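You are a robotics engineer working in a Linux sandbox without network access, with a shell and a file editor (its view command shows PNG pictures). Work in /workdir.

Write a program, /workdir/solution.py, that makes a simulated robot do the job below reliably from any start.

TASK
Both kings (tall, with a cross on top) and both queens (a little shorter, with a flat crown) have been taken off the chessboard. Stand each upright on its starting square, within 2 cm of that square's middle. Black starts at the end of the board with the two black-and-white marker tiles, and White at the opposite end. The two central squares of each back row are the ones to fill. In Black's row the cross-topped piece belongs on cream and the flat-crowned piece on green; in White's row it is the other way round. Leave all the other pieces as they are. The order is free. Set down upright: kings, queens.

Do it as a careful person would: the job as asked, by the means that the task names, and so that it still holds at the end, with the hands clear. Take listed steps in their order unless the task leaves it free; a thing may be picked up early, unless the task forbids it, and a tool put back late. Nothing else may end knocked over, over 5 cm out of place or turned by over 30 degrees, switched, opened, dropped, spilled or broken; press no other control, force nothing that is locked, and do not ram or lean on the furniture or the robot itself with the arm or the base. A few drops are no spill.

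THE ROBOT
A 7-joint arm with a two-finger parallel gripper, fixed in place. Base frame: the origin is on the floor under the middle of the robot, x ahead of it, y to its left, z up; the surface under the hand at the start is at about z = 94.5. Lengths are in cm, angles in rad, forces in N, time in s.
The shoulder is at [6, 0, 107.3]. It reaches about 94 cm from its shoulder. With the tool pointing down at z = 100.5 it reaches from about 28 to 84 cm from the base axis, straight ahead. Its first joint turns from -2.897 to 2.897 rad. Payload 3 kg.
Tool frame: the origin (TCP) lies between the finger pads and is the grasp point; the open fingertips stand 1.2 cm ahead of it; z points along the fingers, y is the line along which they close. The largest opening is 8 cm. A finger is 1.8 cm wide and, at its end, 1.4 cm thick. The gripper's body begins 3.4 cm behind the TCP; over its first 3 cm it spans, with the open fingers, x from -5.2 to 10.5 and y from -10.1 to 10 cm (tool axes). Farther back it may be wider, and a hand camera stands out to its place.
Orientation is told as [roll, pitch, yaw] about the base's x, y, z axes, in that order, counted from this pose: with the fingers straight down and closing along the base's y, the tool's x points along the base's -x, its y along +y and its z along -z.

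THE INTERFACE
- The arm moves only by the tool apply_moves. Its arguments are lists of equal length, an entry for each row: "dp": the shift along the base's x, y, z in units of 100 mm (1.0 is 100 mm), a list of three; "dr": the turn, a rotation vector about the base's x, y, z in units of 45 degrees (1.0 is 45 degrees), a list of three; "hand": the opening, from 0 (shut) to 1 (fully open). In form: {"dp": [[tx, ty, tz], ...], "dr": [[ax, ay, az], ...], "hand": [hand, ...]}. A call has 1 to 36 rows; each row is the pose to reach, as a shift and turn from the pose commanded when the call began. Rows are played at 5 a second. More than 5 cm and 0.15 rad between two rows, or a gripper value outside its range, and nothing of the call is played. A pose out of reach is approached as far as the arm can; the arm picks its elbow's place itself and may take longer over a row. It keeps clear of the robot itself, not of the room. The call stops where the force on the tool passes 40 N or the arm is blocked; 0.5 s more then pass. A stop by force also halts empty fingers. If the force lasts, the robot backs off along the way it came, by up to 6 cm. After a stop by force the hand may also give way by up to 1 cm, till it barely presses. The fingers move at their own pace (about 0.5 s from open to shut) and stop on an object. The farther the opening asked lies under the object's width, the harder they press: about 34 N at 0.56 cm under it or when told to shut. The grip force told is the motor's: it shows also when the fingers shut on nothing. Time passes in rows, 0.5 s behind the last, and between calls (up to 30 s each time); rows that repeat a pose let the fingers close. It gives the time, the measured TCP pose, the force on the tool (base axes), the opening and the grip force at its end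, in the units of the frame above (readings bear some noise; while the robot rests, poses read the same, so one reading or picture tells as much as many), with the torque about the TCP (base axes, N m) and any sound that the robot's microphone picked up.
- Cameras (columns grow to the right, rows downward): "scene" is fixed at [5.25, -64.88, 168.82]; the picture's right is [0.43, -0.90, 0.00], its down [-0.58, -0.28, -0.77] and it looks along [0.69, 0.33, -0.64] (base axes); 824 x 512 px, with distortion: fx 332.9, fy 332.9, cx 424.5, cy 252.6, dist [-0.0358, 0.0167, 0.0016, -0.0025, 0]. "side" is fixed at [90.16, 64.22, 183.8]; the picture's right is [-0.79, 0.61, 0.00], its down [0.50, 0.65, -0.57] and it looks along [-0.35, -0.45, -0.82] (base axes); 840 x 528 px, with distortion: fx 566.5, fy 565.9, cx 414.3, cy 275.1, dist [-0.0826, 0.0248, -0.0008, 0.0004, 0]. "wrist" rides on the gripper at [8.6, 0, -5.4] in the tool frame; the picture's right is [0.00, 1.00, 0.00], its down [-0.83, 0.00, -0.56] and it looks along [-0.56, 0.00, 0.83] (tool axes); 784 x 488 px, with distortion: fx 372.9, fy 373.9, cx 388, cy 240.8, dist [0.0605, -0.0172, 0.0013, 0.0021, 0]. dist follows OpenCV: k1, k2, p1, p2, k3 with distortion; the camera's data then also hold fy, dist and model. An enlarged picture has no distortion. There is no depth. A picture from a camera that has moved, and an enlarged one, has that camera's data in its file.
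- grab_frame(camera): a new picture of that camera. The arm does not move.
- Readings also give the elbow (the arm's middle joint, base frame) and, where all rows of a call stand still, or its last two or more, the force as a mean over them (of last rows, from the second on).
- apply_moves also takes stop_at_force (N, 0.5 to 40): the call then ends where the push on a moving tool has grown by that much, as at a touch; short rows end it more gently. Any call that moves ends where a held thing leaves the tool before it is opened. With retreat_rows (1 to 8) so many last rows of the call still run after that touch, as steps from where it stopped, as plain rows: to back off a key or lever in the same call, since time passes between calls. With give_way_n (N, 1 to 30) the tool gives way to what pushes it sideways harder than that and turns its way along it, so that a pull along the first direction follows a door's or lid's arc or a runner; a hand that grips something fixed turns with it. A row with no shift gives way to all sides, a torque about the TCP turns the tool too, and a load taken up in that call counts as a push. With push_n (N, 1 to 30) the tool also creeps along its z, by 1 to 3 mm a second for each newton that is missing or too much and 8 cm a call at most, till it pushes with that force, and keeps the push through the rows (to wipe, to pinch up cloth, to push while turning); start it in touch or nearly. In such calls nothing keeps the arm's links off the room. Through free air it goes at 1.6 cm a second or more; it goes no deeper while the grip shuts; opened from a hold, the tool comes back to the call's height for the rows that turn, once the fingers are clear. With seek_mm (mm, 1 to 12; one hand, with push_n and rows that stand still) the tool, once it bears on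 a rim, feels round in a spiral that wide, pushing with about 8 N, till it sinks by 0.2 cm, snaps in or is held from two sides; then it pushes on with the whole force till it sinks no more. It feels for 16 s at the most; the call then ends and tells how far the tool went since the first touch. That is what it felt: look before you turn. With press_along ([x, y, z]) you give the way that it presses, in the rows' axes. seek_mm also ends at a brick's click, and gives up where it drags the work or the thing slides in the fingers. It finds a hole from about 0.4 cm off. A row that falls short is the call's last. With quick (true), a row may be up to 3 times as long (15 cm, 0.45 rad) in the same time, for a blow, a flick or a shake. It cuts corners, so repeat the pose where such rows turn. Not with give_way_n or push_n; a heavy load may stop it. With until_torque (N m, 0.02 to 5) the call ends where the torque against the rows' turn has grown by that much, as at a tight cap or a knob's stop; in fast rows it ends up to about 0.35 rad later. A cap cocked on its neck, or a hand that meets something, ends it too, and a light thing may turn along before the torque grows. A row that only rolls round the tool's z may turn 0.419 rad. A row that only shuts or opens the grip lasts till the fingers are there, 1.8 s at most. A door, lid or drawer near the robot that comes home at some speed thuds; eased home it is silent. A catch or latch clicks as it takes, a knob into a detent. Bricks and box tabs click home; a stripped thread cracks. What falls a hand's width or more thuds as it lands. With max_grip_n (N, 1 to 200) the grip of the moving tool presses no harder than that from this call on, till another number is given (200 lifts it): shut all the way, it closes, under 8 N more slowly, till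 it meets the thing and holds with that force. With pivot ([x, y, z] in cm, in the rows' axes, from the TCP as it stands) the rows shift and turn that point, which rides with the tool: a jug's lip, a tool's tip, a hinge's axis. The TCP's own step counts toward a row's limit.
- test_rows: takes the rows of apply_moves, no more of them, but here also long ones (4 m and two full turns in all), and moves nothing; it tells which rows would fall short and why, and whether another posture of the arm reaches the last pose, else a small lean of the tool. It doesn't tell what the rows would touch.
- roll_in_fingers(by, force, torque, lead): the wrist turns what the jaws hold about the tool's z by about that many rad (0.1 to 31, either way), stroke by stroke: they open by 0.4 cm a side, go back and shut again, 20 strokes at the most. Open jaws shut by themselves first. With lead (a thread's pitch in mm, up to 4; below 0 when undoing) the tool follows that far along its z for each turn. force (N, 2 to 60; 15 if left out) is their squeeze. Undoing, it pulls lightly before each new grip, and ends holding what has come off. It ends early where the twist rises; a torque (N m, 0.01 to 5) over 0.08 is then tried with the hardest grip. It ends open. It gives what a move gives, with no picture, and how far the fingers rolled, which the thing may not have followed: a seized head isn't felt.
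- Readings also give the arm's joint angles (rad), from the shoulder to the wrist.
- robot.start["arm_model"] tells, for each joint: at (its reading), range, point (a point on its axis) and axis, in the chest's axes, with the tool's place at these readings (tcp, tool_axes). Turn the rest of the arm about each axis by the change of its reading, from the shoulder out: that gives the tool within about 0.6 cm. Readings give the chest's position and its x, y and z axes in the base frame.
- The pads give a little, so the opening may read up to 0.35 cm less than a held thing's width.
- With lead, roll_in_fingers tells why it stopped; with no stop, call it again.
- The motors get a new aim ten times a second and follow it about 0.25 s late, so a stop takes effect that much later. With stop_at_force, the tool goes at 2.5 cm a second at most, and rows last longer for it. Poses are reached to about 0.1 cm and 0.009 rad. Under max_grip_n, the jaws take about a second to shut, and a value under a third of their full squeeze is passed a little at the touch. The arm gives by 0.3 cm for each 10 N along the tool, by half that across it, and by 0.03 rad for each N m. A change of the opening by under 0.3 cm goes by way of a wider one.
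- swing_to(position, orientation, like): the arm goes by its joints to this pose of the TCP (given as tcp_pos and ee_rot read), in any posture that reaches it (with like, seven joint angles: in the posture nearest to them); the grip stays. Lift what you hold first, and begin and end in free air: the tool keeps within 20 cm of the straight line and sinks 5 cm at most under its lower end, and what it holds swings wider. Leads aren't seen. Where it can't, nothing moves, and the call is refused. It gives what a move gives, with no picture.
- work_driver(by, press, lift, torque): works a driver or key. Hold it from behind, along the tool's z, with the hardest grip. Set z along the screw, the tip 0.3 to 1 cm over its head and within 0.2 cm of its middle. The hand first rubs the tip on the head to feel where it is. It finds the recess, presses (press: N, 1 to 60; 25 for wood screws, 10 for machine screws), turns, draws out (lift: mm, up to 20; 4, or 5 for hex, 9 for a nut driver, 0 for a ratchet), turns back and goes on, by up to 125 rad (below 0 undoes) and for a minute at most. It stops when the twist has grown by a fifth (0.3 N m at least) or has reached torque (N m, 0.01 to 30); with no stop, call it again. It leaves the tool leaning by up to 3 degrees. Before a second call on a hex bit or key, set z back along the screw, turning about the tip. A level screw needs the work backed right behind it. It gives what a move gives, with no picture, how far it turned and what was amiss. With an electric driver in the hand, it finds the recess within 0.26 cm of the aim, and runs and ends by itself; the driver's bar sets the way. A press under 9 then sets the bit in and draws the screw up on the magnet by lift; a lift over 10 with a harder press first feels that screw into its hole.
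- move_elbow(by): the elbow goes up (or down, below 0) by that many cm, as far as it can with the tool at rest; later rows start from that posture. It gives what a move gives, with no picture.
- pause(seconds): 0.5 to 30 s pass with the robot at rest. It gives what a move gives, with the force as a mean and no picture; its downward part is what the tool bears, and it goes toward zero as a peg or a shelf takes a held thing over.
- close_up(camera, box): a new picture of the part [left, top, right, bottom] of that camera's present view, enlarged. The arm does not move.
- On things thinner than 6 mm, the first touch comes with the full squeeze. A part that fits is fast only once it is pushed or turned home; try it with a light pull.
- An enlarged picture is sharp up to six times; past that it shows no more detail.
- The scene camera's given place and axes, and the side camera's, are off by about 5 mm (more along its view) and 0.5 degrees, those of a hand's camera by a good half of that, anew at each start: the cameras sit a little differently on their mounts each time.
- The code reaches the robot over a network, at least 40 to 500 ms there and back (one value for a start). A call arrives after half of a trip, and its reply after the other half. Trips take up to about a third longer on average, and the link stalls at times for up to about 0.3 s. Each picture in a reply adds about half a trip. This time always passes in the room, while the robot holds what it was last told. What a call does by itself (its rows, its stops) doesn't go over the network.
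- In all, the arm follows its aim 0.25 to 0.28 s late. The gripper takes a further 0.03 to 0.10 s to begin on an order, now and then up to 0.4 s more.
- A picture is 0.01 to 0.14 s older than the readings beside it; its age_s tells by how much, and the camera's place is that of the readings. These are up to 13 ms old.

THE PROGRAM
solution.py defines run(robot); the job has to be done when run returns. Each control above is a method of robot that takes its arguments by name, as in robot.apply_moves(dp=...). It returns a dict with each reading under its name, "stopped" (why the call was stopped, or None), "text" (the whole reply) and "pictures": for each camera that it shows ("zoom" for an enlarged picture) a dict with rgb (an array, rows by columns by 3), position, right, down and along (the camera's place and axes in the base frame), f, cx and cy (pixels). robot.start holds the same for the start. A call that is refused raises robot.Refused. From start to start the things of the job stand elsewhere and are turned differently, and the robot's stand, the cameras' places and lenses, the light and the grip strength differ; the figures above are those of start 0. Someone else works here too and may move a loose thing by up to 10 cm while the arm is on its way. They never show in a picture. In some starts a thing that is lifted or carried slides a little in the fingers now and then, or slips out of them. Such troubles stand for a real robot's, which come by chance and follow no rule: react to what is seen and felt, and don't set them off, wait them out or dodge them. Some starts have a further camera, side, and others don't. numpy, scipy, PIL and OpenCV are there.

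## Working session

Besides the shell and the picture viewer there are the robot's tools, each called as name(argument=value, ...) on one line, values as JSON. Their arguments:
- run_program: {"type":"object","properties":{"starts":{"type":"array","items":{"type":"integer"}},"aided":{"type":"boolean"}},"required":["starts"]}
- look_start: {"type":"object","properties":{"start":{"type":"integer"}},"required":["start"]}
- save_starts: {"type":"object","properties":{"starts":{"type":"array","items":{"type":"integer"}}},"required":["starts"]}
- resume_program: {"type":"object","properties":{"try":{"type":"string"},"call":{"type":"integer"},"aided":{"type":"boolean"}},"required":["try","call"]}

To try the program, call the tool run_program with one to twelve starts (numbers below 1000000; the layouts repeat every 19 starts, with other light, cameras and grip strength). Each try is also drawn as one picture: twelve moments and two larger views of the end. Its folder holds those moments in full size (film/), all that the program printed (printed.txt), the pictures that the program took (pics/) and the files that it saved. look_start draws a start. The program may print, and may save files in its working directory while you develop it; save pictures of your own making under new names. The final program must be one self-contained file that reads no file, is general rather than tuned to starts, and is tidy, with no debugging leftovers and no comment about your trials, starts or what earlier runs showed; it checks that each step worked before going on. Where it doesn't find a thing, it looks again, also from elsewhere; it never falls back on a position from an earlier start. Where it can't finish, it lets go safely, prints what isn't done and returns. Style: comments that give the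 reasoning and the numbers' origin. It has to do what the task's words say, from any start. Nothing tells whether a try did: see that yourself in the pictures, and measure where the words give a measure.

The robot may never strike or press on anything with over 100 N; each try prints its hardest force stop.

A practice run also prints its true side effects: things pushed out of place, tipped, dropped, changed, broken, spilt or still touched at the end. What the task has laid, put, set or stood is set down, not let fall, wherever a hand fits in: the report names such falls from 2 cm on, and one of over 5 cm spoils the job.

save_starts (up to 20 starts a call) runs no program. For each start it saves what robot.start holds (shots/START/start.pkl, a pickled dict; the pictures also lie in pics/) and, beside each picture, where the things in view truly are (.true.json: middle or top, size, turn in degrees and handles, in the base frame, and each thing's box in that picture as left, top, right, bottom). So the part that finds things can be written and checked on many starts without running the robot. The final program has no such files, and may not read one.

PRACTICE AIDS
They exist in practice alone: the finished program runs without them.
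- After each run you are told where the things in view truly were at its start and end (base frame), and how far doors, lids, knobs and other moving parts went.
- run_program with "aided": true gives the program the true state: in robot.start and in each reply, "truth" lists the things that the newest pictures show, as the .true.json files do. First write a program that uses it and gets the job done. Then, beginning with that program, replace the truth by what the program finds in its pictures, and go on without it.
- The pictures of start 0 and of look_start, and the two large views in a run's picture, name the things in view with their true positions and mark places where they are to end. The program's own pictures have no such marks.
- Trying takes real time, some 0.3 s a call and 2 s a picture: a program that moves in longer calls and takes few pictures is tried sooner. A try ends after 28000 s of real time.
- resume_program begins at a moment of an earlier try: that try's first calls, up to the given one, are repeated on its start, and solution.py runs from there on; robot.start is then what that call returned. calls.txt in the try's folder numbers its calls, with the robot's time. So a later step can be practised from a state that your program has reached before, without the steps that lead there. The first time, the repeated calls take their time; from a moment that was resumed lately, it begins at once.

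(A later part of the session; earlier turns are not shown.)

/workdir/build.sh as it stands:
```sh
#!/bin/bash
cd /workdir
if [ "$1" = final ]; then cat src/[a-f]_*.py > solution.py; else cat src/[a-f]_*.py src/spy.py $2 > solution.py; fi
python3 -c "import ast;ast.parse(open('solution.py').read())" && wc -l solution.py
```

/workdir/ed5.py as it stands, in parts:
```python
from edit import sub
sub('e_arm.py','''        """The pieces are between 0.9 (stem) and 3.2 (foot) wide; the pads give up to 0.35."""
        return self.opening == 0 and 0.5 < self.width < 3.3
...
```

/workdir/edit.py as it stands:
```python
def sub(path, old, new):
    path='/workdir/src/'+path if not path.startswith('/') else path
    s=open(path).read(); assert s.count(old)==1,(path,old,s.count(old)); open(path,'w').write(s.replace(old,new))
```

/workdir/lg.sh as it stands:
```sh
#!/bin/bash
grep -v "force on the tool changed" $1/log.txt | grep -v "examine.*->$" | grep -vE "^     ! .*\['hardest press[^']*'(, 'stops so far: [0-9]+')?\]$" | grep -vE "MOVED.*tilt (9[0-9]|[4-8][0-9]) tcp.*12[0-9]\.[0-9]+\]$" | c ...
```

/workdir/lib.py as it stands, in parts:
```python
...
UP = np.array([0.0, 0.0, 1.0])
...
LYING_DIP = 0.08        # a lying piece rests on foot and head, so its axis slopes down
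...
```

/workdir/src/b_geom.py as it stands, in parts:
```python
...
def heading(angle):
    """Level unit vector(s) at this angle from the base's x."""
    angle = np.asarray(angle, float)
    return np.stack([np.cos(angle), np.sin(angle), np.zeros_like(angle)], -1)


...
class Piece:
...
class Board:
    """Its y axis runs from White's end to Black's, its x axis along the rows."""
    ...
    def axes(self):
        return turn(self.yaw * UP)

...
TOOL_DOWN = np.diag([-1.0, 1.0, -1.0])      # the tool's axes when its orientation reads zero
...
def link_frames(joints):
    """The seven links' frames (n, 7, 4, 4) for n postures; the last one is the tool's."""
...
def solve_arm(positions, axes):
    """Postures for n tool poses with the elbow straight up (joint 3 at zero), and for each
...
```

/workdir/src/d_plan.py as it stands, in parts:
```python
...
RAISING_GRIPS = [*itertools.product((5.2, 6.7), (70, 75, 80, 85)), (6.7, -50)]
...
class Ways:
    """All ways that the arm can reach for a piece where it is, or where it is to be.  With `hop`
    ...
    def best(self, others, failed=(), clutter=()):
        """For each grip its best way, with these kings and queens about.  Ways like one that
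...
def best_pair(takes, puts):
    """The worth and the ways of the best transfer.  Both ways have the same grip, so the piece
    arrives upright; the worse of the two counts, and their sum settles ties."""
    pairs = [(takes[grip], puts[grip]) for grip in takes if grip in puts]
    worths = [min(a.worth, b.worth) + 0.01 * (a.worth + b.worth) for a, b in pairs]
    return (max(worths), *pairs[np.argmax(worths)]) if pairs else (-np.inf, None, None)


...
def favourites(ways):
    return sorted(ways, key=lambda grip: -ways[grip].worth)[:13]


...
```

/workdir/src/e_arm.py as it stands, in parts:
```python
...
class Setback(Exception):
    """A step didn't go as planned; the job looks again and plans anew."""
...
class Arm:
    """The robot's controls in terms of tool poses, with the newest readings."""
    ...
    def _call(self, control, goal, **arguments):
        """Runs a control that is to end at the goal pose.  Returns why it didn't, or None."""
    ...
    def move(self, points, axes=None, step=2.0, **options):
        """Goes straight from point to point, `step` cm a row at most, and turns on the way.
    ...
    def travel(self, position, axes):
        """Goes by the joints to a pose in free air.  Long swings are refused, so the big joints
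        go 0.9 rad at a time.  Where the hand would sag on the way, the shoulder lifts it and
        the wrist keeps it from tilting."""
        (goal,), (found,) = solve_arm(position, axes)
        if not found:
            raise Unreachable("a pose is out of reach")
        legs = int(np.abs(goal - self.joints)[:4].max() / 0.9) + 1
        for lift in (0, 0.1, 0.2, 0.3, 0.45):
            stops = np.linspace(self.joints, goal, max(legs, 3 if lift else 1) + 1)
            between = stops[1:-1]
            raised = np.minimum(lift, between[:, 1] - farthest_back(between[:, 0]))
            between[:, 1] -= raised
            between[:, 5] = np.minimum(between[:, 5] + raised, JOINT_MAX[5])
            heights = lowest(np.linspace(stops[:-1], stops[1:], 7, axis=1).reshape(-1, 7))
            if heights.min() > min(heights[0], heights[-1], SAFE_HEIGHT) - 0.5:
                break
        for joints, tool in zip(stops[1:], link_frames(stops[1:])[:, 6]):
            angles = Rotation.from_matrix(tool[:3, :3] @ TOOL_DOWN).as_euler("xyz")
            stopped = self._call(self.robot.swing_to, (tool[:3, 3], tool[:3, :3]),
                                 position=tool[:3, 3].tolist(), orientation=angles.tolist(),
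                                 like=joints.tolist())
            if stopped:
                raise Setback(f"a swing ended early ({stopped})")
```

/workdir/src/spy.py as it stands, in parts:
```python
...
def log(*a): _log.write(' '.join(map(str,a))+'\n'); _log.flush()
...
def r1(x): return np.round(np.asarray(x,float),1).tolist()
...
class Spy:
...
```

run_program(starts=[304,305,306,307,308,309,310,311,312,313])

```text
start 304: the program ran to its end; ended at 286 s after 142 calls; force stops 0; side effects: none; picture: runs/031_start304/film.png
truly, at the start (base frame, cm): chess king middle [65.0, 1.5, 99.3], turned 122.0 degrees; square e8 top [63.9, 52.1, 98.1], turned 1.0 degrees; chess queen middle [85.9, -6.6, 98.8], turned -3.0 degrees; square d8 top [60.0, 52.0, 98.1], turned 1.0 degrees; chess king middle [43.5, 1.6, 99.3], turned 5.0 degrees; square e1 top [64.4, 24.6, 98.1], turned 1.0 degrees; chess queen middle [53.9, -0.5, 98.8], turned 154.0 degrees; square d1 top [60.5, 24.5, 98.1], turned 1.0 degrees; chess rook middle [48.7, 24.3, 101.7], turned -118.0 degrees; chess knight middle [52.4, 24.5, 101.9], turned 150.0 degrees; chess bishop middle [56.7, 24.5, 102.0], turned -179.0 degrees; chess pawn middle [48.6, 28.4, 101.1], turned -74.0 degrees; chess pawn middle [52.7, 28.3, 101.1], turned -176.0 degrees; chess pawn middle [56.5, 28.4, 101.1], turned -2.0 degrees; chess bishop middle [68.3, 24.7, 102.0], turned 81.0 degrees; chess pawn middle [68.4, 28.6, 101.1], turned -169.0 degrees
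truly, at the end (base frame, cm): chess king middle [63.8, 51.9, 102.9], turned 118.0 degrees; square e8 top [63.9, 52.1, 98.1], turned 1.0 degrees; chess queen middle [60.1, 52.0, 102.4], turned 72.0 degrees; square d8 top [60.0, 52.0, 98.1], turned 1.0 degrees; chess king middle [64.3, 24.5, 102.9], turned -34.0 degrees; square e1 top [64.4, 24.6, 98.1], turned 1.0 degrees; chess queen middle [60.3, 24.5, 102.4], turned 119.0 degrees; square d1 top [60.5, 24.5, 98.1], turned 1.0 degrees; chess knight middle [52.4, 24.5, 101.9], turned 150.0 degrees; chess bishop middle [56.7, 24.5, 102.0], turned -179.0 degrees; chess rook middle [48.7, 24.3, 101.7], turned -118.0 degrees; chess pawn middle [56.5, 28.4, 101.1], turned -2.0 degrees; chess pawn middle [52.7, 28.3, 101.1], turned -176.0 degrees; chess pawn middle [48.6, 28.4, 101.1], turned -74.0 degrees; chess bishop middle [68.3, 24.7, 102.0], turned 81.0 degrees; chess pawn middle [68.4, 28.6, 101.1], turned -169.0 degrees
truly, parts that move: clock start key slides from 0 (shut) to 2 (open) mm: -0 at the start, -0 to -0 on the way, -0 at the end; clock reset key slides from 0 (shut) to 2 (open) mm: -0 at the start, -0 to -0 on the way, -0 at the end; clock lever turns from -4 (shut) to 4 (open) degrees: -3.5 at the start, -3.5 to -3.5 on the way, -3.5 at the end

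start 305: the program ran to its end; ended at 410 s after 168 calls; force stops 0; side effects: none; picture: runs/031_start305/film.png
truly, at the start (base frame, cm): chess king middle [96.2, -7.1, 99.3], turned 94.0 degrees; square e8 top [55.6, 52.8, 98.1], turned 1.0 degrees; chess queen middle [79.3, -0.8, 98.8], turned 68.0 degrees; square d8 top [51.7, 52.7, 98.1], turned 1.0 degrees; chess king middle [68.4, 1.8, 99.3], turned 110.0 degrees; square e1 top [56.1, 25.3, 98.1], turned 1.0 degrees; chess queen middle [32.9, -6.2, 98.8], turned 88.0 degrees; square d1 top [52.2, 25.2, 98.1], turned 1.0 degrees; chess knight middle [44.1, 25.2, 101.9], turned 150.0 degrees; chess rook middle [40.4, 25.0, 101.7], turned -118.0 degrees; chess bishop middle [48.4, 25.2, 102.0], turned -179.0 degrees; chess pawn middle [44.4, 29.0, 101.1], turned -176.0 degrees; chess pawn middle [40.3, 29.1, 101.1], turned -74.0 degrees; chess pawn middle [48.2, 29.1, 101.1], turned -2.0 degrees; chess pawn middle [52.1, 37.1, 101.1], turned -26.0 degrees; chess pawn middle [48.0, 41.0, 101.1], turned -27.0 degrees
truly, at the end (base frame, cm): chess king middle [55.6, 52.9, 102.9], turned -166.0 degrees; square e8 top [55.6, 52.8, 98.1], turned 1.0 degrees; chess queen middle [51.6, 52.7, 102.4], turned -150.0 degrees; square d8 top [51.7, 52.7, 98.1], turned 1.0 degrees; chess king middle [56.1, 25.1, 102.9], turned 90.0 degrees; square e1 top [56.1, 25.3, 98.1], turned 1.0 degrees; chess queen middle [52.0, 25.2, 102.4], turned 49.0 degrees; square d1 top [52.2, 25.2, 98.1], turned 1.0 degrees; chess knight middle [44.1, 25.2, 101.9], turned 150.0 degrees; chess bishop middle [48.4, 25.2, 102.0], turned -179.0 degrees; chess rook middle [40.4, 25.0, 101.7], turned -118.0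 degrees; chess pawn middle [44.4, 29.0, 101.1], turned -176.0 degrees; chess pawn middle [48.2, 29.1, 101.1], turned -2.0 degrees; chess pawn middle [40.3, 29.1, 101.1], turned -74.0 degrees; chess bishop middle [60.0, 25.4, 102.0], turned 81.0 degrees; chess pawn middle [60.1, 29.3, 101.1], turned -169.0 degrees
truly, parts that move: top drawer slides from 0 (shut) to 300 (open) mm: 0 at the start, 0 to 0 on the way, 0 at the end; clock start key slides from 0 (shut) to 2 (open) mm: -0 at the start, -0 to -0 on the way, -0 at the end; clock lever turns from -4 (shut) to 4 (open) degrees: -3.5 at the start, -3.5 to -3.5 on the way, -3.5 at the end; clock reset key slides from 0 (shut) to 2 (open) mm: -0 at the start, -0 to -0 on the way, -0 at the end; middle drawer slides from 0 (shut) to 300 (open) mm: 0 at the start, 0 to 0 on the way, 0 at the end

start 306: the program ran to its end; ended at 321 s after 162 calls; force stops 0; side effects: none; picture: runs/031_start306/film.png
truly, at the start (base frame, cm): chess king middle [99.6, 3.6, 99.3], turned -89.0 degrees; square e8 top [49.3, 42.8, 98.1], turned 1.0 degrees; chess queen middle [92.5, 4.5, 98.8], turned -35.0 degrees; square d8 top [45.4, 42.7, 98.1], turned 1.0 degrees; chess king middle [59.0, -21.8, 99.3], turned -81.0 degrees; square e1 top [49.8, 15.3, 98.1], turned 1.0 degrees; chess queen middle [61.6, -16.1, 98.8], turned -173.0 degrees; square d1 top [45.9, 15.2, 98.1], turned 1.0 degrees
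truly, at the end (base frame, cm): chess king middle [49.5, 42.8, 102.9], turned 2.0 degrees; square e8 top [49.3, 42.8, 98.1], turned 1.0 degrees; chess queen middle [45.4, 42.8, 102.4], turned 91.0 degrees; square d8 top [45.4, 42.7, 98.1], turned 1.0 degrees; chess king middle [49.7, 15.3, 102.9], turned -99.0 degrees; square e1 top [49.8, 15.3, 98.1], turned 1.0 degrees; chess queen middle [45.6, 15.2, 102.4], turned 149.0 degrees; square d1 top [45.9, 15.2, 98.1], turned 1.0 degrees; chess pawn middle [41.7, 31.0, 101.1], turned -27.0 degrees; chess pawn middle [45.6, 34.9, 101.1], turned -158.0 degrees; chess knight middle [37.8, 42.4, 101.9], turned -50.0 degrees; chess pawn middle [37.9, 38.6, 101.1], turned -156.0 degrees; chess bishop middle [41.5, 42.7, 102.0], turned -37.0 degrees; chess pawn middle [33.7, 38.5, 101.1], turned -16.0 degrees; chess pawn middle [49.3, 38.7, 101.1], turned -87.0 degrees; chess pawn middle [45.8, 27.1, 101.1], turned -26.0 degrees
truly, parts that move: top drawer slides from 0 (shut) to 300 (open) mm: 0 at the start, 0 to 0 on the way, 0 at the end; clock lever turns from -4 (shut) to 4 (open) degrees: -3.5 at the start, -3.5 to -3.5 on the way, -3.5 at the end; clock start key slides from 0 (shut) to 2 (open) mm: -0 at the start, -0 to -0 on the way, -0 at the end; clock reset key slides from 0 (shut) to 2 (open) mm: -0 at the start, -0 to -0 on the way, -0 at the end

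start 307: the program ran to its end; ended at 253 s after 132 calls; force stops 0; side effects: none; picture: runs/031_start307/film.png
truly, at the start (base frame, cm): chess king middle [75.5, -7.0, 99.3], turned 91.0 degrees; square e8 top [50.1, 47.8, 98.1], turned 1.0 degrees; chess queen middle [67.8, -17.1, 98.8], turned 123.0 degrees; square d8 top [46.2, 47.7, 98.1], turned 1.0 degrees; chess king middle [65.8, 4.2, 99.3], turned -89.0 degrees; square e1 top [50.6, 20.3, 98.1], turned 1.0 degrees; chess queen middle [35.3, -14.7, 98.8], turned -142.0 degrees; square d1 top [46.7, 20.2, 98.1], turned 1.0 degrees; chess knight middle [38.6, 20.2, 101.9], turned 150.0 degrees; chess bishop middle [42.9, 20.2, 102.0], turned -179.0 degrees; chess rook middle [34.9, 20.0, 101.7], turned -118.0 degrees
truly, at the end (base frame, cm): chess king middle [50.1, 47.8, 102.9], turned -141.0 degrees; square e8 top [50.1, 47.8, 98.1], turned 1.0 degrees; chess queen middle [46.2, 47.7, 102.4], turned -82.0 degrees; square d8 top [46.2, 47.7, 98.1], turned 1.0 degrees; chess king middle [50.5, 20.3, 102.9], turned -128.0 degrees; square e1 top [50.6, 20.3, 98.1], turned 1.0 degrees; chess queen middle [46.6, 20.2, 102.4], turned -164.0 degrees; square d1 top [46.7, 20.2, 98.1], turned 1.0 degrees; chess knight middle [38.6, 20.2, 101.9], turned 150.0 degrees; chess bishop middle [42.9, 20.2, 102.0], turned -179.0 degrees; chess rook middle [34.9, 20.0, 101.7], turned -118.0 degrees; chess pawn middle [42.7, 24.1, 101.1], turned -2.0 degrees; chess pawn middle [38.9, 24.0, 101.1], turned -176.0 degrees; chess pawn middle [34.8, 24.1, 101.1], turned -74.0 degrees; chess bishop middle [54.5, 20.4, 102.0], turned 81.0 degrees; chess pawn middle [54.6, 24.3, 101.1],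 turned -169.0 degrees
truly, parts that move: top drawer slides from 0 (shut) to 300 (open) mm: 0 at the start, 0 to 0 on the way, 0 at the end; clock start key slides from 0 (shut) to 2 (open) mm: -0 at the start, -0 to -0 on the way, -0 at the end; clock lever turns from -4 (shut) to 4 (open) degrees: -3.5 at the start, -3.5 to -3.5 on the way, -3.5 at the end; clock reset key slides from 0 (shut) to 2 (open) mm: -0 at the start, -0 to -0 on the way, -0 at the end

start 308: the program ran to its end; ended at 336 s after 149 calls; force stops 0; side effects: none; picture: runs/031_start308/film.png
truly, at the start (base frame, cm): chess king middle [65.9, -58.9, 99.3], turned 161.0 degrees; square e8 top [80.3, -19.8, 98.1], turned -44.0 degrees; chess queen middle [61.3, -68.9, 98.8], turned 48.0 degrees; square d8 top [77.5, -17.1, 98.1], turned -44.0 degrees; chess king middle [32.5, -27.3, 99.3], turned 131.0 degrees; square e1 top [61.3, -39.6, 98.1], turned -44.0 degrees; chess queen middle [15.3, -32.0, 98.8], turned -66.0 degrees; square d1 top [58.4, -36.8, 98.1], turned -44.0 degrees; chess rook middle [50.0, -28.7, 101.7], turned -163.0 degrees; chess knight middle [52.7, -31.2, 101.9], turned 105.0 degrees; chess bishop middle [55.7, -34.2, 102.0], turned 136.0 degrees; chess pawn middle [52.7, -25.8, 101.1], turned -119.0 degrees; chess pawn middle [55.6, -28.7, 101.1], turned 139.0 degrees; chess pawn middle [58.4, -31.3, 101.1], turned -47.0 degrees; chess bishop middle [64.1, -42.2, 102.0], turned 36.0 degrees; chess pawn middle [67.0, -39.6, 101.1], turned 146.0 degrees
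truly, at the end (base frame, cm): chess king middle [80.4, -19.8, 102.9], turned -140.0 degrees; square e8 top [80.3, -19.8, 98.1], turned -44.0 degrees; chess queen middle [77.6, -17.1, 102.4], turned -170.0 degrees; square d8 top [77.5, -17.1, 98.1], turned -44.0 degrees; chess king middle [61.3, -39.6, 102.9], turned 93.0 degrees; square e1 top [61.3, -39.6, 98.1], turned -44.0 degrees; chess queen middle [58.4, -36.9, 102.4], turned -88.0 degrees; square d1 top [58.4, -36.8, 98.1], turned -44.0 degrees; chess knight middle [52.7, -31.2, 101.9], turned 105.0 degrees; chess rook middle [50.0, -28.7, 101.7], turned -163.0 degrees; chess bishop middle [55.7, -34.2, 102.0], turned 136.0 degrees; chess pawn middle [55.6, -28.7, 101.1], turned 139.0 degrees; chess pawn middle [52.7, -25.8, 101.1], turned -119.0 degrees; chess pawn middle [58.4, -31.3, 101.1], turned -47.0 degrees; chess bishop middle [64.1, -42.2, 102.0], turned 36.0 degrees; chess pawn middle [67.0, -39.6, 101.1], turned 146.0 degrees
truly, parts that move: top drawer slides from 0 (shut) to 300 (open) mm: 0 at the start, 0 to 0 on the way, 0 at the end; middle drawer slides from 0 (shut) to 300 (open) mm: 0 at the start, 0 to 0 on the way, 0 at the end; clock lever turns from -4 (shut) to 4 (open) degrees: -3.5 at the start, -3.5 to -3.5 on the way, -3.5 at the end; clock start key slides from 0 (shut) to 2 (open) mm: -0 at the start, -0 to -0 on the way, -0 at the end; clock reset key slides from 0 (shut) to 2 (open) mm: -0 at the start, -0 to -0 on the way, -0 at the end

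start 309: the program ran to its end; ended at 331 s after 155 calls; force stops 0; side effects: none; picture: runs/031_start309/film.png
truly, at the start (base frame, cm): chess king middle [57.1, -63.8, 99.3], turned 147.0 degrees; square e8 top [81.5, -14.0, 98.1], turned -44.0 degrees; chess queen middle [68.7, -54.3, 98.8], turned 59.0 degrees; square d8 top [78.7, -11.3, 98.1], turned -44.0 degrees; chess king middle [24.2, -36.9, 99.3], turned -65.0 degrees; square e1 top [62.4, -33.7, 98.1], turned -44.0 degrees; chess queen middle [29.8, -28.9, 98.8], turned -137.0 degrees; square d1 top [59.6, -31.0, 98.1], turned -44.0 degrees; chess rook middle [51.2, -22.9, 101.7], turned -163.0 degrees; chess knight middle [53.8, -25.3, 101.9], turned 105.0 degrees; chess pawn middle [53.9, -19.9, 101.1], turned -119.0 degrees; chess bishop middle [56.9, -28.3, 102.0], turned 136.0 degrees; chess pawn middle [56.8, -22.8, 101.1], turned 139.0 degrees; chess pawn middle [59.6, -25.5, 101.1], turned -47.0 degrees; chess bishop middle [65.3, -36.4, 102.0], turned 36.0 degrees; chess pawn middle [67.9, -22.6, 101.1], turned -71.0 degrees
truly, at the end (base frame, cm): chess king middle [81.6, -14.0, 102.9], turned -132.0 degrees; square e8 top [81.5, -14.0, 98.1], turned -44.0 degrees; chess queen middle [78.9, -11.2, 102.4], turned -161.0 degrees; square d8 top [78.7, -11.3, 98.1], turned -44.0 degrees; chess king middle [62.4, -33.8, 102.9], turned -92.0 degrees; square e1 top [62.4, -33.7, 98.1], turned -44.0 degrees; chess queen middle [59.6, -30.8, 102.4], turned 169.0 degrees; square d1 top [59.6, -31.0, 98.1], turned -44.0 degrees; chess knight middle [53.8, -25.3, 101.9], turned 105.0 degrees; chess bishop middle [56.9, -28.3, 102.0], turned 136.0 degrees; chess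 rook middle [51.2, -22.9, 101.7], turned -163.0 degrees; chess pawn middle [56.8, -22.8, 101.1], turned 139.0 degrees; chess pawn middle [59.6, -25.5, 101.1], turned -47.0 degrees; chess pawn middle [53.9, -19.9, 101.1], turned -119.0 degrees; chess bishop middle [65.3, -36.4, 102.0], turned 36.0 degrees; chess pawn middle [68.1, -33.7, 101.1], turned 146.0 degrees
truly, parts that move: top drawer slides from 0 (shut) to 300 (open) mm: 0 at the start, 0 to 0 on the way, 0 at the end; middle drawer slides from 0 (shut) to 300 (open) mm: 0 at the start, 0 to 0 on the way, 0 at the end; clock lever turns from -4 (shut) to 4 (open) degrees: -3.5 at the start, -3.5 to -3.5 on the way, -3.5 at the end

start 310: the program ran to its end; ended at 686 s after 303 calls; force stops 0; side effects: none; picture: runs/031_start310/film.png
truly, at the start (base frame, cm): chess king middle [85.8, -2.9, 99.3], turned 93.0 degrees; square e8 top [61.5, 37.8, 98.1], turned 1.0 degrees; chess queen middle [91.5, -3.8, 98.8], turned -90.0 degrees; square d8 top [57.6, 37.7, 98.1], turned 1.0 degrees; chess king middle [82.0, -10.2, 99.3], turned 141.0 degrees; square e1 top [62.0, 10.3, 98.1], turned 1.0 degrees; chess queen middle [55.0, -5.0, 98.8], turned 0.0 degrees; square d1 top [58.1, 10.2, 98.1], turned 1.0 degrees; chess rook middle [45.7, 37.5, 101.7], turned 90.0 degrees; chess pawn middle [45.9, 33.5, 101.1], turned -16.0 degrees; chess knight middle [50.0, 37.4, 101.9], turned -50.0 degrees; chess pawn middle [50.1, 33.6, 101.1], turned -156.0 degrees; chess bishop middle [53.7, 37.7, 102.0], turned -37.0 degrees; chess pawn middle [53.9, 26.0, 101.1], turned -27.0 degrees; chess pawn middle [46.2, 14.1, 101.1], turned -74.0 degrees; chess pawn middle [57.8,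 29.9, 101.1], turned -158.0 degrees
truly, at the end (base frame, cm): chess king middle [61.5, 37.7, 102.9], turned -122.0 degrees; square e8 top [61.5, 37.8, 98.1], turned 1.0 degrees; chess queen middle [58.1, 37.5, 102.4], turned -35.0 degrees; square d8 top [57.6, 37.7, 98.1], turned 1.0 degrees; chess king middle [61.9, 10.3, 102.9], turned 117.0 degrees; square e1 top [62.0, 10.3, 98.1], turned 1.0 degrees; chess queen middle [58.0, 10.1, 102.4], turned -58.0 degrees; square d1 top [58.1, 10.2, 98.1], turned 1.0 degrees; chess knight middle [50.0, 37.4, 101.9], turned -50.0 degrees; chess pawn middle [50.1, 33.6, 101.1], turned -156.0 degrees; chess pawn middle [45.9, 33.5, 101.1], turned -16.0 degrees; chess rook middle [45.7, 37.5, 101.7], turned 90.0 degrees; chess bishop middle [53.7, 37.7, 102.0], turned -37.0 degrees; chess pawn middle [53.9, 26.0, 101.1], turned -27.0 degrees; chess pawn middle [57.8, 29.9, 101.1], turned -158.0 degrees; chess pawn middle [58.0, 22.1, 101.1], turned -26.0 degrees
truly, parts that move: clock start key slides from 0 (shut) to 2 (open) mm: -0 at the start, -0 to -0 on the way, -0 at the end; clock lever turns from -4 (shut) to 4 (open) degrees: -3.5 at the start, -3.5 to -3.5 on the way, -3.5 at the end; top drawer slides from 0 (shut) to 300 (open) mm: 0 at the start, 0 to 0 on the way, 0 at the end; clock reset key slides from 0 (shut) to 2 (open) mm: -0 at the start, -0 to -0 on the way, -0 at the end
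Setback: the black queen slipped out.
Setback: a move was refused (it found no way there; nothing moved).
Setback: a move ended early (stopped in row 7: the held thing left the tool; the commanded pose is now the measured one).

start 311: the program ran to its end; ended at 356 s after 171 calls; force stops 0; side effects: none; picture: runs/031_start311/film.png
truly, at the start (base frame, cm): chess king middle [97.0, -2.3, 99.3], turned -60.0 degrees; square e8 top [54.5, 52.8, 98.1], turned 1.0 degrees; chess queen middle [74.0, 10.0, 98.8], turned 0.0 degrees; square d8 top [50.6, 52.7, 98.1], turned 1.0 degrees; chess king middle [41.4, 1.8, 99.3], turned -99.0 degrees; square e1 top [55.0, 25.3, 98.1], turned 1.0 degrees; chess queen middle [28.0, 12.3, 98.8], turned -106.0 degrees; square d1 top [51.1, 25.2, 98.1], turned 1.0 degrees; chess bishop middle [47.3, 25.2, 102.0], turned -179.0 degrees; chess knight middle [43.0, 25.2, 101.9], turned 150.0 degrees; chess bishop middle [58.9, 25.4, 102.0], turned 81.0 degrees; chess rook middle [39.3, 25.0, 101.7], turned -118.0 degrees; chess rook middle [66.6, 25.5, 101.7], turned -70.0 degrees
truly, at the end (base frame, cm): chess king middle [54.5, 52.9, 102.9], turned 26.0 degrees; square e8 top [54.5, 52.8, 98.1], turned 1.0 degrees; chess queen middle [50.7, 52.8, 102.5], turned 133.0 degrees; square d8 top [50.6, 52.7, 98.1], turned 1.0 degrees; chess king middle [55.6, 25.2, 102.9], turned -157.0 degrees; square e1 top [55.0, 25.3, 98.1], turned 1.0 degrees; chess queen middle [51.1, 25.2, 102.4], turned -154.0 degrees; square d1 top [51.1, 25.2, 98.1], turned 1.0 degrees; chess pawn middle [46.9, 41.0, 101.1], turned -27.0 degrees; chess pawn middle [50.8, 44.9, 101.1], turned -158.0 degrees; chess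 knight middle [43.0, 52.4, 101.9], turned -50.0 degrees; chess pawn middle [43.1, 48.6, 101.1], turned -156.0 degrees; chess bishop middle [46.7, 52.7, 102.0], turned -37.0 degrees; chess pawn middle [51.0, 37.1, 101.1], turned -26.0 degrees; chess pawn middle [38.9, 48.5, 101.1], turned -16.0 degrees; chess pawn middle [54.5, 48.7, 101.1], turned -87.0 degrees
truly, parts that move: top drawer slides from 0 (shut) to 300 (open) mm: 0 at the start, 0 to 0 on the way, 0 at the end; clock start key slides from 0 (shut) to 2 (open) mm: -0 at the start, -0 to -0 on the way, -0 at the end; clock reset key slides from 0 (shut) to 2 (open) mm: -0 at the start, -0 to -0 on the way, -0 at the end; clock lever turns from -4 (shut) to 4 (open) degrees: -3.5 at the start, -3.5 to -3.5 on the way, -3.5 at the end

start 312: the program ran to its end; ended at 329 s after 167 calls; force stops 0; side effects: none; picture: runs/031_start312/film.png
truly, at the start (base frame, cm): chess king middle [61.3, -60.3, 99.3], turned 56.0 degrees; square e8 top [75.1, -7.5, 98.1], turned -44.0 degrees; chess queen middle [70.9, -61.1, 98.8], turned 131.0 degrees; square d8 top [72.3, -4.8, 98.1], turned -44.0 degrees; chess king middle [52.2, -52.9, 99.3], turned 144.0 degrees; square e1 top [56.0, -27.3, 98.1], turned -44.0 degrees; chess queen middle [24.0, -48.4, 98.8], turned -28.0 degrees; square d1 top [53.2, -24.5, 98.1], turned -44.0 degrees; chess pawn middle [47.5, -13.4, 101.1], turned -119.0 degrees; chess rook middle [44.7, -16.4, 101.7], turned -163.0 degrees; chess pawn middle [61.0, 0.6, 101.1], turned -61.0 degrees; chess rook middle [63.7, 3.5, 101.7], turned 45.0 degrees; chess pawn middle [50.4, -16.4, 101.1], turned 139.0 degrees; chess knight middle [47.4, -18.9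, 101.9], turned 105.0 degrees; chess pawn middle [64.1, -2.3, 101.1], turned 159.0 degrees; chess knight middle [66.7, 0.4, 101.9], turned -95.0 degrees
truly, at the end (base frame, cm): chess king middle [74.9, -7.5, 102.9], turned 49.0 degrees; square e8 top [75.1, -7.5, 98.1], turned -44.0 degrees; chess queen middle [72.5, -5.0, 102.4], turned -155.0 degrees; square d8 top [72.3, -4.8, 98.1], turned -44.0 degrees; chess king middle [55.9, -27.4, 102.9], turned 104.0 degrees; square e1 top [56.0, -27.3, 98.1], turned -44.0 degrees; chess queen middle [53.2, -24.4, 102.4], turned -45.0 degrees; square d1 top [53.2, -24.5, 98.1], turned -44.0 degrees; chess knight middle [47.4, -18.9, 101.9], turned 105.0 degrees; chess rook middle [44.7, -16.4, 101.7], turned -163.0 degrees; chess bishop middle [50.5, -21.9, 102.0], turned 136.0 degrees; chess pawn middle [50.4, -16.4, 101.1], turned 139.0 degrees; chess pawn middle [47.5, -13.4, 101.1], turned -119.0 degrees; chess pawn middle [53.2, -19.0, 101.1], turned -47.0 degrees; chess bishop middle [58.8, -29.9, 102.0], turned 36.0 degrees; chess pawn middle [61.5, -16.1, 101.1], turned -71.0 degrees
truly, parts that move: top drawer slides from 0 (shut) to 300 (open) mm: 0 at the start, 0 to 0 on the way, 0 at the end; middle drawer slides from 0 (shut) to 300 (open) mm: 0 at the start, 0 to 0 on the way, 0 at the end; clock lever turns from -4 (shut) to 4 (open) degrees: -3.5 at the start, -3.5 to -3.5 on the way, -3.5 at the end; clock start key slides from 0 (shut) to 2 (open) mm: -0 at the start, -0 to -0 on the way, -0 at the end; clock reset key slides from 0 (shut) to 2 (open) mm: -0 at the start, -0 to -0 on the way, -0 at the end

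start 313: the program ran to its end; ended at 375 s after 153 calls; force stops 0; side effects: none; picture: runs/031_start313/film.png
truly, at the start (base frame, cm): chess king middle [91.1, -9.4, 99.3], turned -177.0 degrees; square e8 top [52.8, 42.8, 98.1], turned 1.0 degrees; chess queen middle [52.4, -6.7, 98.8], turned 157.0 degrees; square d8 top [48.9, 42.7, 98.1], turned 1.0 degrees; chess king middle [55.7, 2.8, 99.3], turned 95.0 degrees; square e1 top [53.3, 15.3, 98.1], turned 1.0 degrees; chess queen middle [59.2, -2.8, 98.8], turned -66.0 degrees; square d1 top [49.4, 15.2, 98.1], turned 1.0 degrees; chess knight middle [41.3, 15.2, 101.9], turned 150.0 degrees; chess bishop middle [45.6, 15.2, 102.0], turned -179.0 degrees; chess rook middle [37.6, 15.0, 101.7], turned -118.0 degrees; chess bishop middle [57.2, 15.4, 102.0], turned 81.0 degrees; chess pawn middle [45.4, 19.1, 101.1], turned -2.0 degrees; chess pawn middle [41.6, 19.0, 101.1], turned -176.0 degrees; chess pawn middle [37.5, 19.1, 101.1], turned -74.0 degrees; chess rook middle [64.9, 15.5, 101.7], turned -70.0 degrees
truly, at the end (base frame, cm): chess king middle [52.7, 42.7, 102.9], turned -173.0 degrees; square e8 top [52.8, 42.8, 98.1], turned 1.0 degrees; chess queen middle [49.0, 42.6, 102.4], turned -74.0 degrees; square d8 top [48.9, 42.7, 98.1], turned 1.0 degrees; chess king middle [53.1, 15.3, 102.9], turned 40.0 degrees; square e1 top [53.3, 15.3, 98.1], turned 1.0 degrees; chess queen middle [49.3, 14.8, 102.5], turned -47.0 degrees; square d1 top [49.4, 15.2, 98.1], turned 1.0 degrees; chess knight middle [41.3, 15.2, 101.9], turned 150.0 degrees; chess bishop middle [45.6, 15.2, 102.0], turned -179.0 degrees; chess rook middle [37.6, 15.0, 101.7], turned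 -118.0 degrees; chess pawn middle [45.4, 19.1, 101.1], turned -2.0 degrees; chess pawn middle [41.6, 19.0, 101.1], turned -176.0 degrees; chess bishop middle [57.2, 15.4, 102.0], turned 81.0 degrees; chess pawn middle [37.5, 19.1, 101.1], turned -74.0 degrees; chess pawn middle [57.3, 19.3, 101.1], turned -169.0 degrees
truly, parts that move: clock start key slides from 0 (shut) to 2 (open) mm: -0 at the start, -0 to -0 on the way, -0 at the end; clock lever turns from -4 (shut) to 4 (open) degrees: -3.5 at the start, -3.5 to -3.5 on the way, -3.5 at the end; clock reset key slides from 0 (shut) to 2 (open) mm: -0 at the start, -0 to -0 on the way, -0 at the end
```

View /workdir/runs/031_start310/film.png

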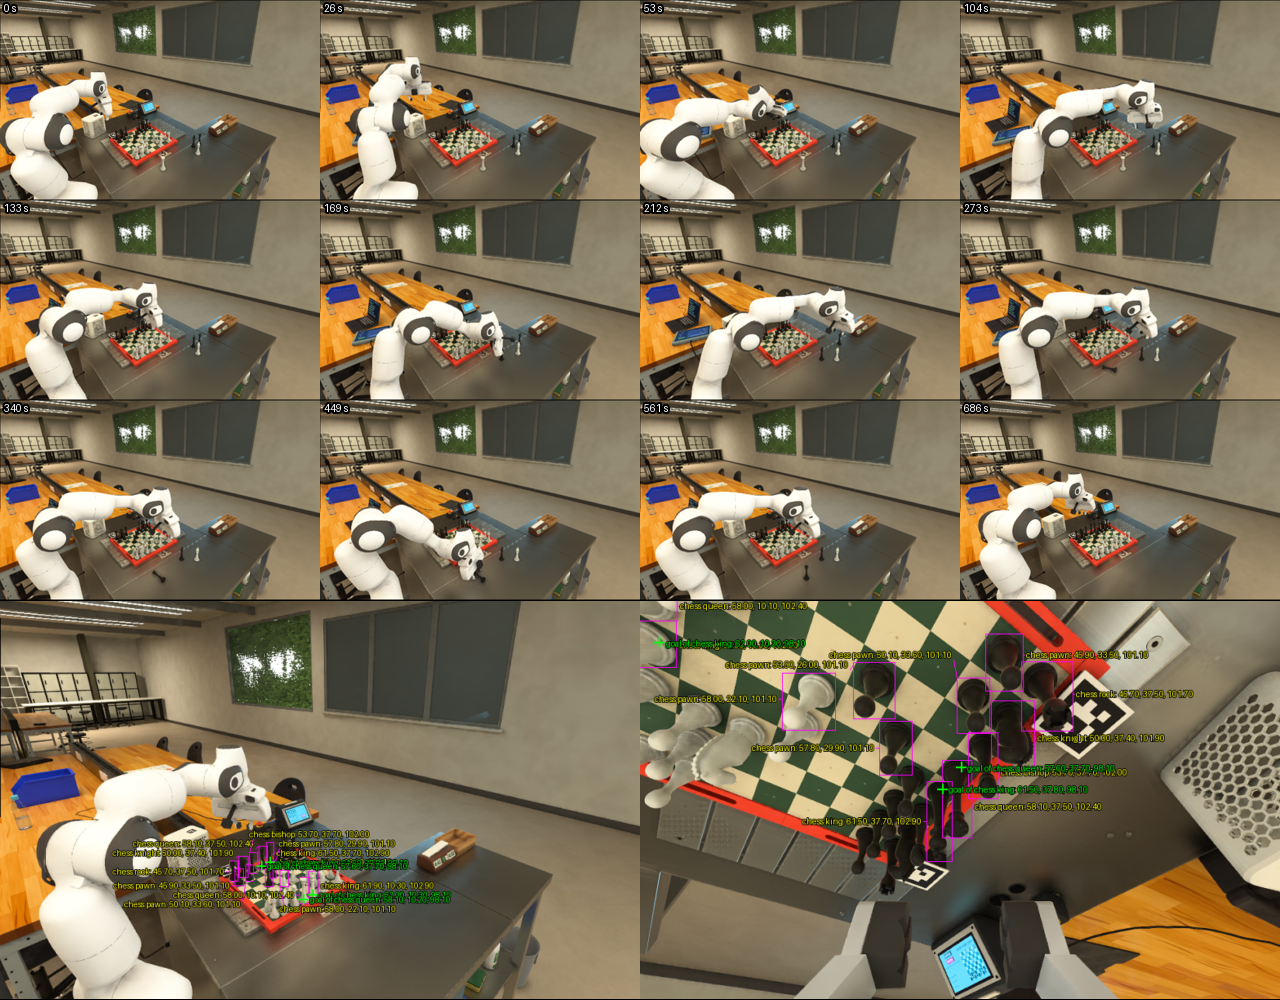

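```bash
cd /workdir && cp solution.py bak/final_031.py && mkdir -p bak/c6 && cp src/*.py bak/c6/ && grep -n -i refus runs/031_start310/calls.txt | head; ./build.sh dev
```

```text
1489 solution.py
```

run_program(starts=[310], aided=true)

```text
start 310: the program ran to its end; ended at 386 s after 185 calls; force stops 0; side effects: none; picture: runs/032_start310/film.png
truly, at the start (base frame, cm): chess king middle [85.8, -2.9, 99.3], turned 93.0 degrees; square e8 top [61.5, 37.8, 98.1], turned 1.0 degrees; chess queen middle [91.5, -3.8, 98.8], turned -90.0 degrees; square d8 top [57.6, 37.7, 98.1], turned 1.0 degrees; chess king middle [82.0, -10.2, 99.3], turned 141.0 degrees; square e1 top [62.0, 10.3, 98.1], turned 1.0 degrees; chess queen middle [55.0, -5.0, 98.8], turned 0.0 degrees; square d1 top [58.1, 10.2, 98.1], turned 1.0 degrees; chess rook middle [45.7, 37.5, 101.7], turned 90.0 degrees; chess pawn middle [45.9, 33.5, 101.1], turned -16.0 degrees; chess knight middle [50.0, 37.4, 101.9], turned -50.0 degrees; chess pawn middle [50.1, 33.6, 101.1], turned -156.0 degrees; chess bishop middle [53.7, 37.7, 102.0], turned -37.0 degrees; chess pawn middle [53.9, 26.0, 101.1], turned -27.0 degrees; chess pawn middle [46.2, 14.1, 101.1], turned -74.0 degrees; chess pawn middle [57.8, 29.9, 101.1], turned -158.0 degrees
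truly, at the end (base frame, cm): chess king middle [60.8, 37.3, 102.9], turned -118.0 degrees; square e8 top [61.5, 37.8, 98.1], turned 1.0 degrees; chess queen middle [57.6, 37.6, 102.4], turned 7.0 degrees; square d8 top [57.6, 37.7, 98.1], turned 1.0 degrees; chess king middle [62.0, 10.3, 102.9], turned 117.0 degrees; square e1 top [62.0, 10.3, 98.1], turned 1.0 degrees; chess queen middle [58.0, 10.2, 102.4], turned -58.0 degrees; square d1 top [58.1, 10.2, 98.1], turned 1.0 degrees; chess knight middle [50.0, 37.4, 101.9], turned -50.0 degrees; chess pawn middle [50.1, 33.6, 101.1], turned -156.0 degrees; chess bishop middle [53.7, 37.7, 102.0], turned -37.0 degrees; chess pawn middle [53.9, 26.0, 101.1], turned -27.0 degrees; chess pawn middle [45.9, 33.5, 101.1], turned -16.0 degrees; chess rook middle [45.7, 37.5, 101.7], turned 90.0 degrees; chess pawn middle [57.8, 29.9, 101.1], turned -158.0 degrees; chess pawn middle [61.5, 33.7, 101.1], turned -87.0 degrees
truly, parts that move: clock start key slides from 0 (shut) to 2 (open) mm: -0 at the start, -0 to -0 on the way, -0 at the end; clock lever turns from -4 (shut) to 4 (open) degrees: -3.5 at the start, -3.5 to -3.5 on the way, -3.5 at the end; top drawer slides from 0 (shut) to 300 (open) mm: 0 at the start, 0 to 0 on the way, 0 at the end; clock reset key slides from 0 (shut) to 2 (open) mm: -0 at the start, -0 to -0 on the way, -0 at the end
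```

```bash
cd /workdir && awk '$1>=95 && $1<=230 {printf "%s:%s:%s ", $1,$2,substr($4,1,1)} END{print ""}' runs/031_start310/calls.txt; cat runs/031_start310/printed.txt; ./lg.sh runs/032_start310 170 | grep -E "PLAN|PRINT|LOST|!|release|put "
```

```text
95:204.4:a 96:207.6:a 97:209.0:a 98:212.1:a 99:213.8:s 100:213.9:g 101:216.4:s 102:216.6:g 103:218.5:s 104:220.3:s 105:220.4:g 106:226.6:s 107:229.6:s 108:231.5:a 109:231.7:g 110:235.0:a 111:237.9:a 112:240.9:a 113:243.0:s 114:245.6:s 115:245.8:g 116:251.7:a 117:253.2:a 118:255.7:a 119:257.7:s 120:259.4:s 121:261.2:s 122:261.5:g 123:264.9:s 124:265.0:g 125:267.7:s 126:267.9:g 127:272.6:s 128:272.8:g 129:274.5:s 130:274.7:g 131:276.4:s 132:276.6:g 133:280.9:s 134:281.2:g 135:287.6:s 136:287.7:g 137:293.6:s 138:293.8:g 139:303.8:s 140:304.0:g 141:307.7:s 142:307.9:g 143:313.0:s 144:315.0:a 145:315.2:g 146:318.5:a 147:322.6:a 148:326.9:a 149:329.9:a 150:331.5:a 151:335.1:a 152:338.4:s 153:338.6:g 154:340.2:s 155:340.3:g 156:342.2:s 157:342.4:g 158:345.9:s 159:346.1:g 160:349.4:s 161:349.6:g 162:355.3:s 163:355.5:g 164:359.5:s 165:359.7:g 166:366.2:s 167:366.3:g 168:380.8:s 169:380.9:g 170:384.7:s 171:384.9:g 172:396.2:s 173:398.5:a 174:398.7:g 175:402.1:a 176:405.8:a 177:409.7:a 178:410.8:s 179:411.0:g 180:419.9:a 181:423.1:a 182:424.6:a 183:428.5:a 184:431.8:s 185:431.9:g 186:433.5:s 187:433.7:g 188:435.6:s 189:435.7:g 190:443.2:s 191:445.5:a 192:445.7:g 193:449.1:a 194:452.8:a 195:454.8:a 196:456.3:a 197:459.0:a 198:461.6:s 199:461.7:g 200:465.0:s 201:465.2:g 202:467.8:s 203:467.9:g 204:472.6:s 205:472.8:g 206:474.4:s 207:474.6:g 208:476.5:s 209:476.6:g 210:480.8:s 211:480.9:g 212:487.4:s 213:487.6:g 214:501.6:s 215:501.8:g 216:505.5:s 217:505.7:g 218:515.9:s 219:518.2:a 220:518.3:g 221:521.7:a 222:522.6:a 223:523.5:a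 224:527.2:a 225:531.1:a 226:532.8:s 227:534.4:s 228:536.0:s 229:536.2:g 230:537.4:a 
Setback: the black queen slipped out.
Setback: a move was refused (it found no way there; nothing moved).
Setback: a move ended early (stopped in row 7: the held thing left the tool; the commanded pose is now the measured one).
PLAN white queen 49.3 -> [58.1, 10.2, 98.1] 53.1 [6.8, 0.0] [1.6, 1.5] 4.1s #49 t=90.8
  release at [-0.0, -0.0, -0.0] w 1.4 F [-0.1, -0.1, 0.9] [true queen d=[-0.1, 0.0, 0.0] tilt 0]
  put [true queen d=[-0.1, -0.0, -0.2] tilt 0] #62 t=126.4
PLAN black king 79.8 HOP [69.7, -6.4, 94.5] 64.0 [6.7, 20.0] [1.3, 1.3] 2.1s #70 t=135.3
  release at [0.1, 0.0, -0.0] w 1.65 F [-0.1, 0.0, 0.9] [true king d=[-0.0, -0.1, 0.7] tilt 1]
PLAN white king 76.8 HOP [76.7, -13.5, 94.5] 72.0 [6.7, -10.0] [1.5, 1.5] 2.2s #88 t=176.9
  release at [-0.0, 0.1, -0.0] w 1.63 F [-0.1, 1.1, -0.4] [true king d=[-0.2, -0.0, 0.7] tilt 0]
PLAN black queen 85.7 -> [52.9, -10.1, 94.5] 48.0 [6.8, 25.0] [1.3, 1.3] 3.0s #105 t=210.9
  release at [0.0, -0.1, 0.0] w 1.42 F [-0.6, 0.2, 0.0] [true queen d=[0.0, -0.1, 0.1] tilt 0]
  put [true queen d=[0.1, -0.1, -0.2] tilt 0] #122 t=253.1
PLAN black queen 48.1 -> [57.6, 37.6, 98.1] 63.9 [6.8, 0.0] [1.6, 1.5] 2.0s #128 t=261.5
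  release at [-0.0, -0.0, 0.0] w 1.49 F [0.2, 0.8, 0.3] [true queen d=[0.1, -0.0, -0.1] tilt 0]
  put [true queen d=[-0.0, -0.0, -0.2] tilt 0] #141 t=296.1
PLAN black king 63.9 -> [61.5, 37.7, 98.1] 67.1 [6.7, 0.0] [1.6, 0.5] 1.9s #147 t=306.1
  release at [0.1, -0.1, 0.0] w 1.64 F [0.1, -0.3, -0.3] [true king d=[-0.4, 0.2, 0.7] tilt 6]
  put [true king d=[-0.7, -0.4, 0.3] tilt 0] #159 t=338.1
PLAN white king 71.9 -> [62.0, 10.3, 98.1] 57.0 [6.7, 0.0] [1.6, 1.5] 1.1s #163 t=344.1
  release at [0.1, 0.0, 0.0] w 1.65 F [0.2, 0.8, 0.1] [true king d=[-0.1, 0.0, 0.8] tilt 1]
  put [true king d=[-0.0, 0.0, 0.3] tilt 0] #175 t=374.6
PLAN none #177 t=376.5
```

```bash
cd /workdir && cat > ed7.py <<'EOF'
from edit import sub
sub('e_arm.py','''        for joints, tool in zip(stops[1:], link_frames(stops[1:])[:, 6]):
            angles = Rotation.from_matrix(tool[:3, :3] @ TOOL_DOWN).as_euler("xyz")
            stopped = self._call(self.robot.swing_to, (tool[:3, 3], tool[:3, :3]),
                                 position=tool[:3, 3].tolist(), orientation=angles.tolist(),
                                 like=joints.tolist())
            if stopped:
                raise Setback(f"a swing ended early ({stopped})")
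''','''        for joints in stops[1:]:
            self._swing(joints)

    def _swing(self, joints, halvings=2):
        """Swings to a posture.  If that is refused, it goes in halves, which stray less."""
        tool = link_frames(joints)[0, 6]
        angles = Rotation.from_matrix(tool[:3, :3] @ TOOL_DOWN).as_euler("xyz")
        try:
            stopped = self._call(self.robot.swing_to, (tool[:3, 3], tool[:3, :3]),
                                 position=tool[:3, 3].tolist(), orientation=angles.tolist(),
                                 like=joints.tolist())
        except Unreachable:
            if not halvings:
                raise
            for stop in ((self.joints + joints) / 2, joints):
                self._swing(stop, halvings - 1)
            return
        if stopped:
            raise Setback(f"a swing ended early ({stopped})")
''')
EOF
python3 ed7.py
cat > src/x_swing.py <<'EOF'
def run(real):
    robot=Spy(real); arm=Arm(robot)
    arm.move([np.r_[arm.position[:2],130]],step=4)
    sq=[t for t in robot.truth if t['name'].startswith('square')]
    board=Board(np.mean([t['top'] for t in sq],0),np.radians(sq[0]['yaw']))
    rng=np.random.default_rng(int(abs(robot.start['pictures']['wrist']['f']*100))); n=0; bad=0
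    while n<45:
        a=rng.uniform(0,7); foot=np.array([rng.uniform(40,88),rng.uniform(-25,0),95.9])
        p=Piece('','queen',foot,np.cos(LYING_DIP)*heading(a)-np.sin(LYING_DIP)*UP)
        q=Piece('','queen',np.array([rng.uniform(45,75),rng.uniform(-25,-5),94.5]))
        takes=Ways(p,board,RAISING_GRIPS).best([])
        if not takes: continue
        w,t,u=best_pair(takes,Ways(q,board,favourites(takes)).best([]))
        if not t: continue
        n+=1
        for way in (t,u):
            try: arm.travel(way.path[0],way.axes)
            except Setback as s: bad+=1; log('FAILED',n,s)
    log('DONE',n,bad)
EOF
./build.sh dev src/x_swing.py
```

```text
1520 solution.py
```

run_program(starts=[6], aided=true)

```text
start 6: the program ran to its end; ended at 485 s after 210 calls; force stops 0; side effects: none; picture: runs/033_start6/film.png
truly, at the start (base frame, cm): chess king middle [85.8, -2.9, 99.3], turned 93.0 degrees; square e8 top [61.5, 37.8, 98.1], turned 1.0 degrees; chess queen middle [91.5, -3.8, 98.8], turned -90.0 degrees; square d8 top [57.6, 37.7, 98.1], turned 1.0 degrees; chess king middle [82.0, -10.2, 99.3], turned 141.0 degrees; square e1 top [62.0, 10.3, 98.1], turned 1.0 degrees; chess queen middle [55.0, -5.0, 98.8], turned 0.0 degrees; square d1 top [58.1, 10.2, 98.1], turned 1.0 degrees; chess knight middle [50.0, 10.2, 101.9], turned 150.0 degrees; chess rook middle [46.3, 10.0, 101.7], turned -118.0 degrees; chess bishop middle [54.3, 10.2, 102.0], turned -179.0 degrees
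truly, at the end (base frame, cm): chess king middle [85.8, -2.9, 99.3], turned 93.0 degrees; square e8 top [61.5, 37.8, 98.1], turned 1.0 degrees; chess queen middle [91.5, -3.8, 98.8], turned -90.0 degrees; square d8 top [57.6, 37.7, 98.1], turned 1.0 degrees; chess king middle [82.0, -10.2, 99.3], turned 141.0 degrees; square e1 top [62.0, 10.3, 98.1], turned 1.0 degrees; chess queen middle [55.0, -5.0, 98.8], turned 0.0 degrees; square d1 top [58.1, 10.2, 98.1], turned 1.0 degrees; chess bishop middle [54.3, 10.2, 102.0], turned -179.0 degrees; chess knight middle [50.0, 10.2, 101.9], turned 150.0 degrees; chess rook middle [46.3, 10.0, 101.7], turned -118.0 degrees; chess bishop middle [65.9, 10.4, 102.0], turned 81.0 degrees; chess pawn middle [54.1, 14.1, 101.1], turned -2.0 degrees; chess pawn middle [50.3, 14.0, 101.1], turned -176.0 degrees; chess pawn middle [46.2, 14.1, 101.1], turned -74.0 degrees; chess pawn middle [66.0, 14.3, 101.1], turned -169.0 degrees
```

```bash
cd /workdir && grep -E "REFUSED|FAILED|DONE|!" runs/033_start6/log.txt | sed -E 's/([0-9]\.[0-9]{2})[0-9]+/\1/g' | cut -c1-330
```

```text
DONE 45 0
```

```bash
cd /workdir && cat > src/x_swing2.py <<'EOF'
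def run(real):
    robot=Spy(real); arm=Arm(robot); arm.opening=0
    log('STATE',arm.position,arm.joints,arm.width,r1(arm.axes*10))
    board=Board(np.array([59.8,24.0,98.1]),np.radians(1))
    home=arm.position.copy(),arm.axes.copy()
    log('IK',solve_arm(*home))
    for spot in ([55,-12],[50,-8],[62,-16],[70,-18],[45,-15]):
        q=Piece('','queen',np.array([*spot,94.5]))
        for grip,way in Ways(q,board,[(6.7,75),(6.7,85),(6.7,-50)]).best([]).items():
            log('TRY',spot,r1(grip),np.round(solve_arm(way.path[0],way.axes)[0][0],2))
            try: arm.travel(way.path[0],way.axes); arm.travel(*home)
            except Setback as s: log('FAILED',s)
    log('DONE')
EOF
./build.sh dev src/x_swing2.py
```

```text
1514 solution.py
```

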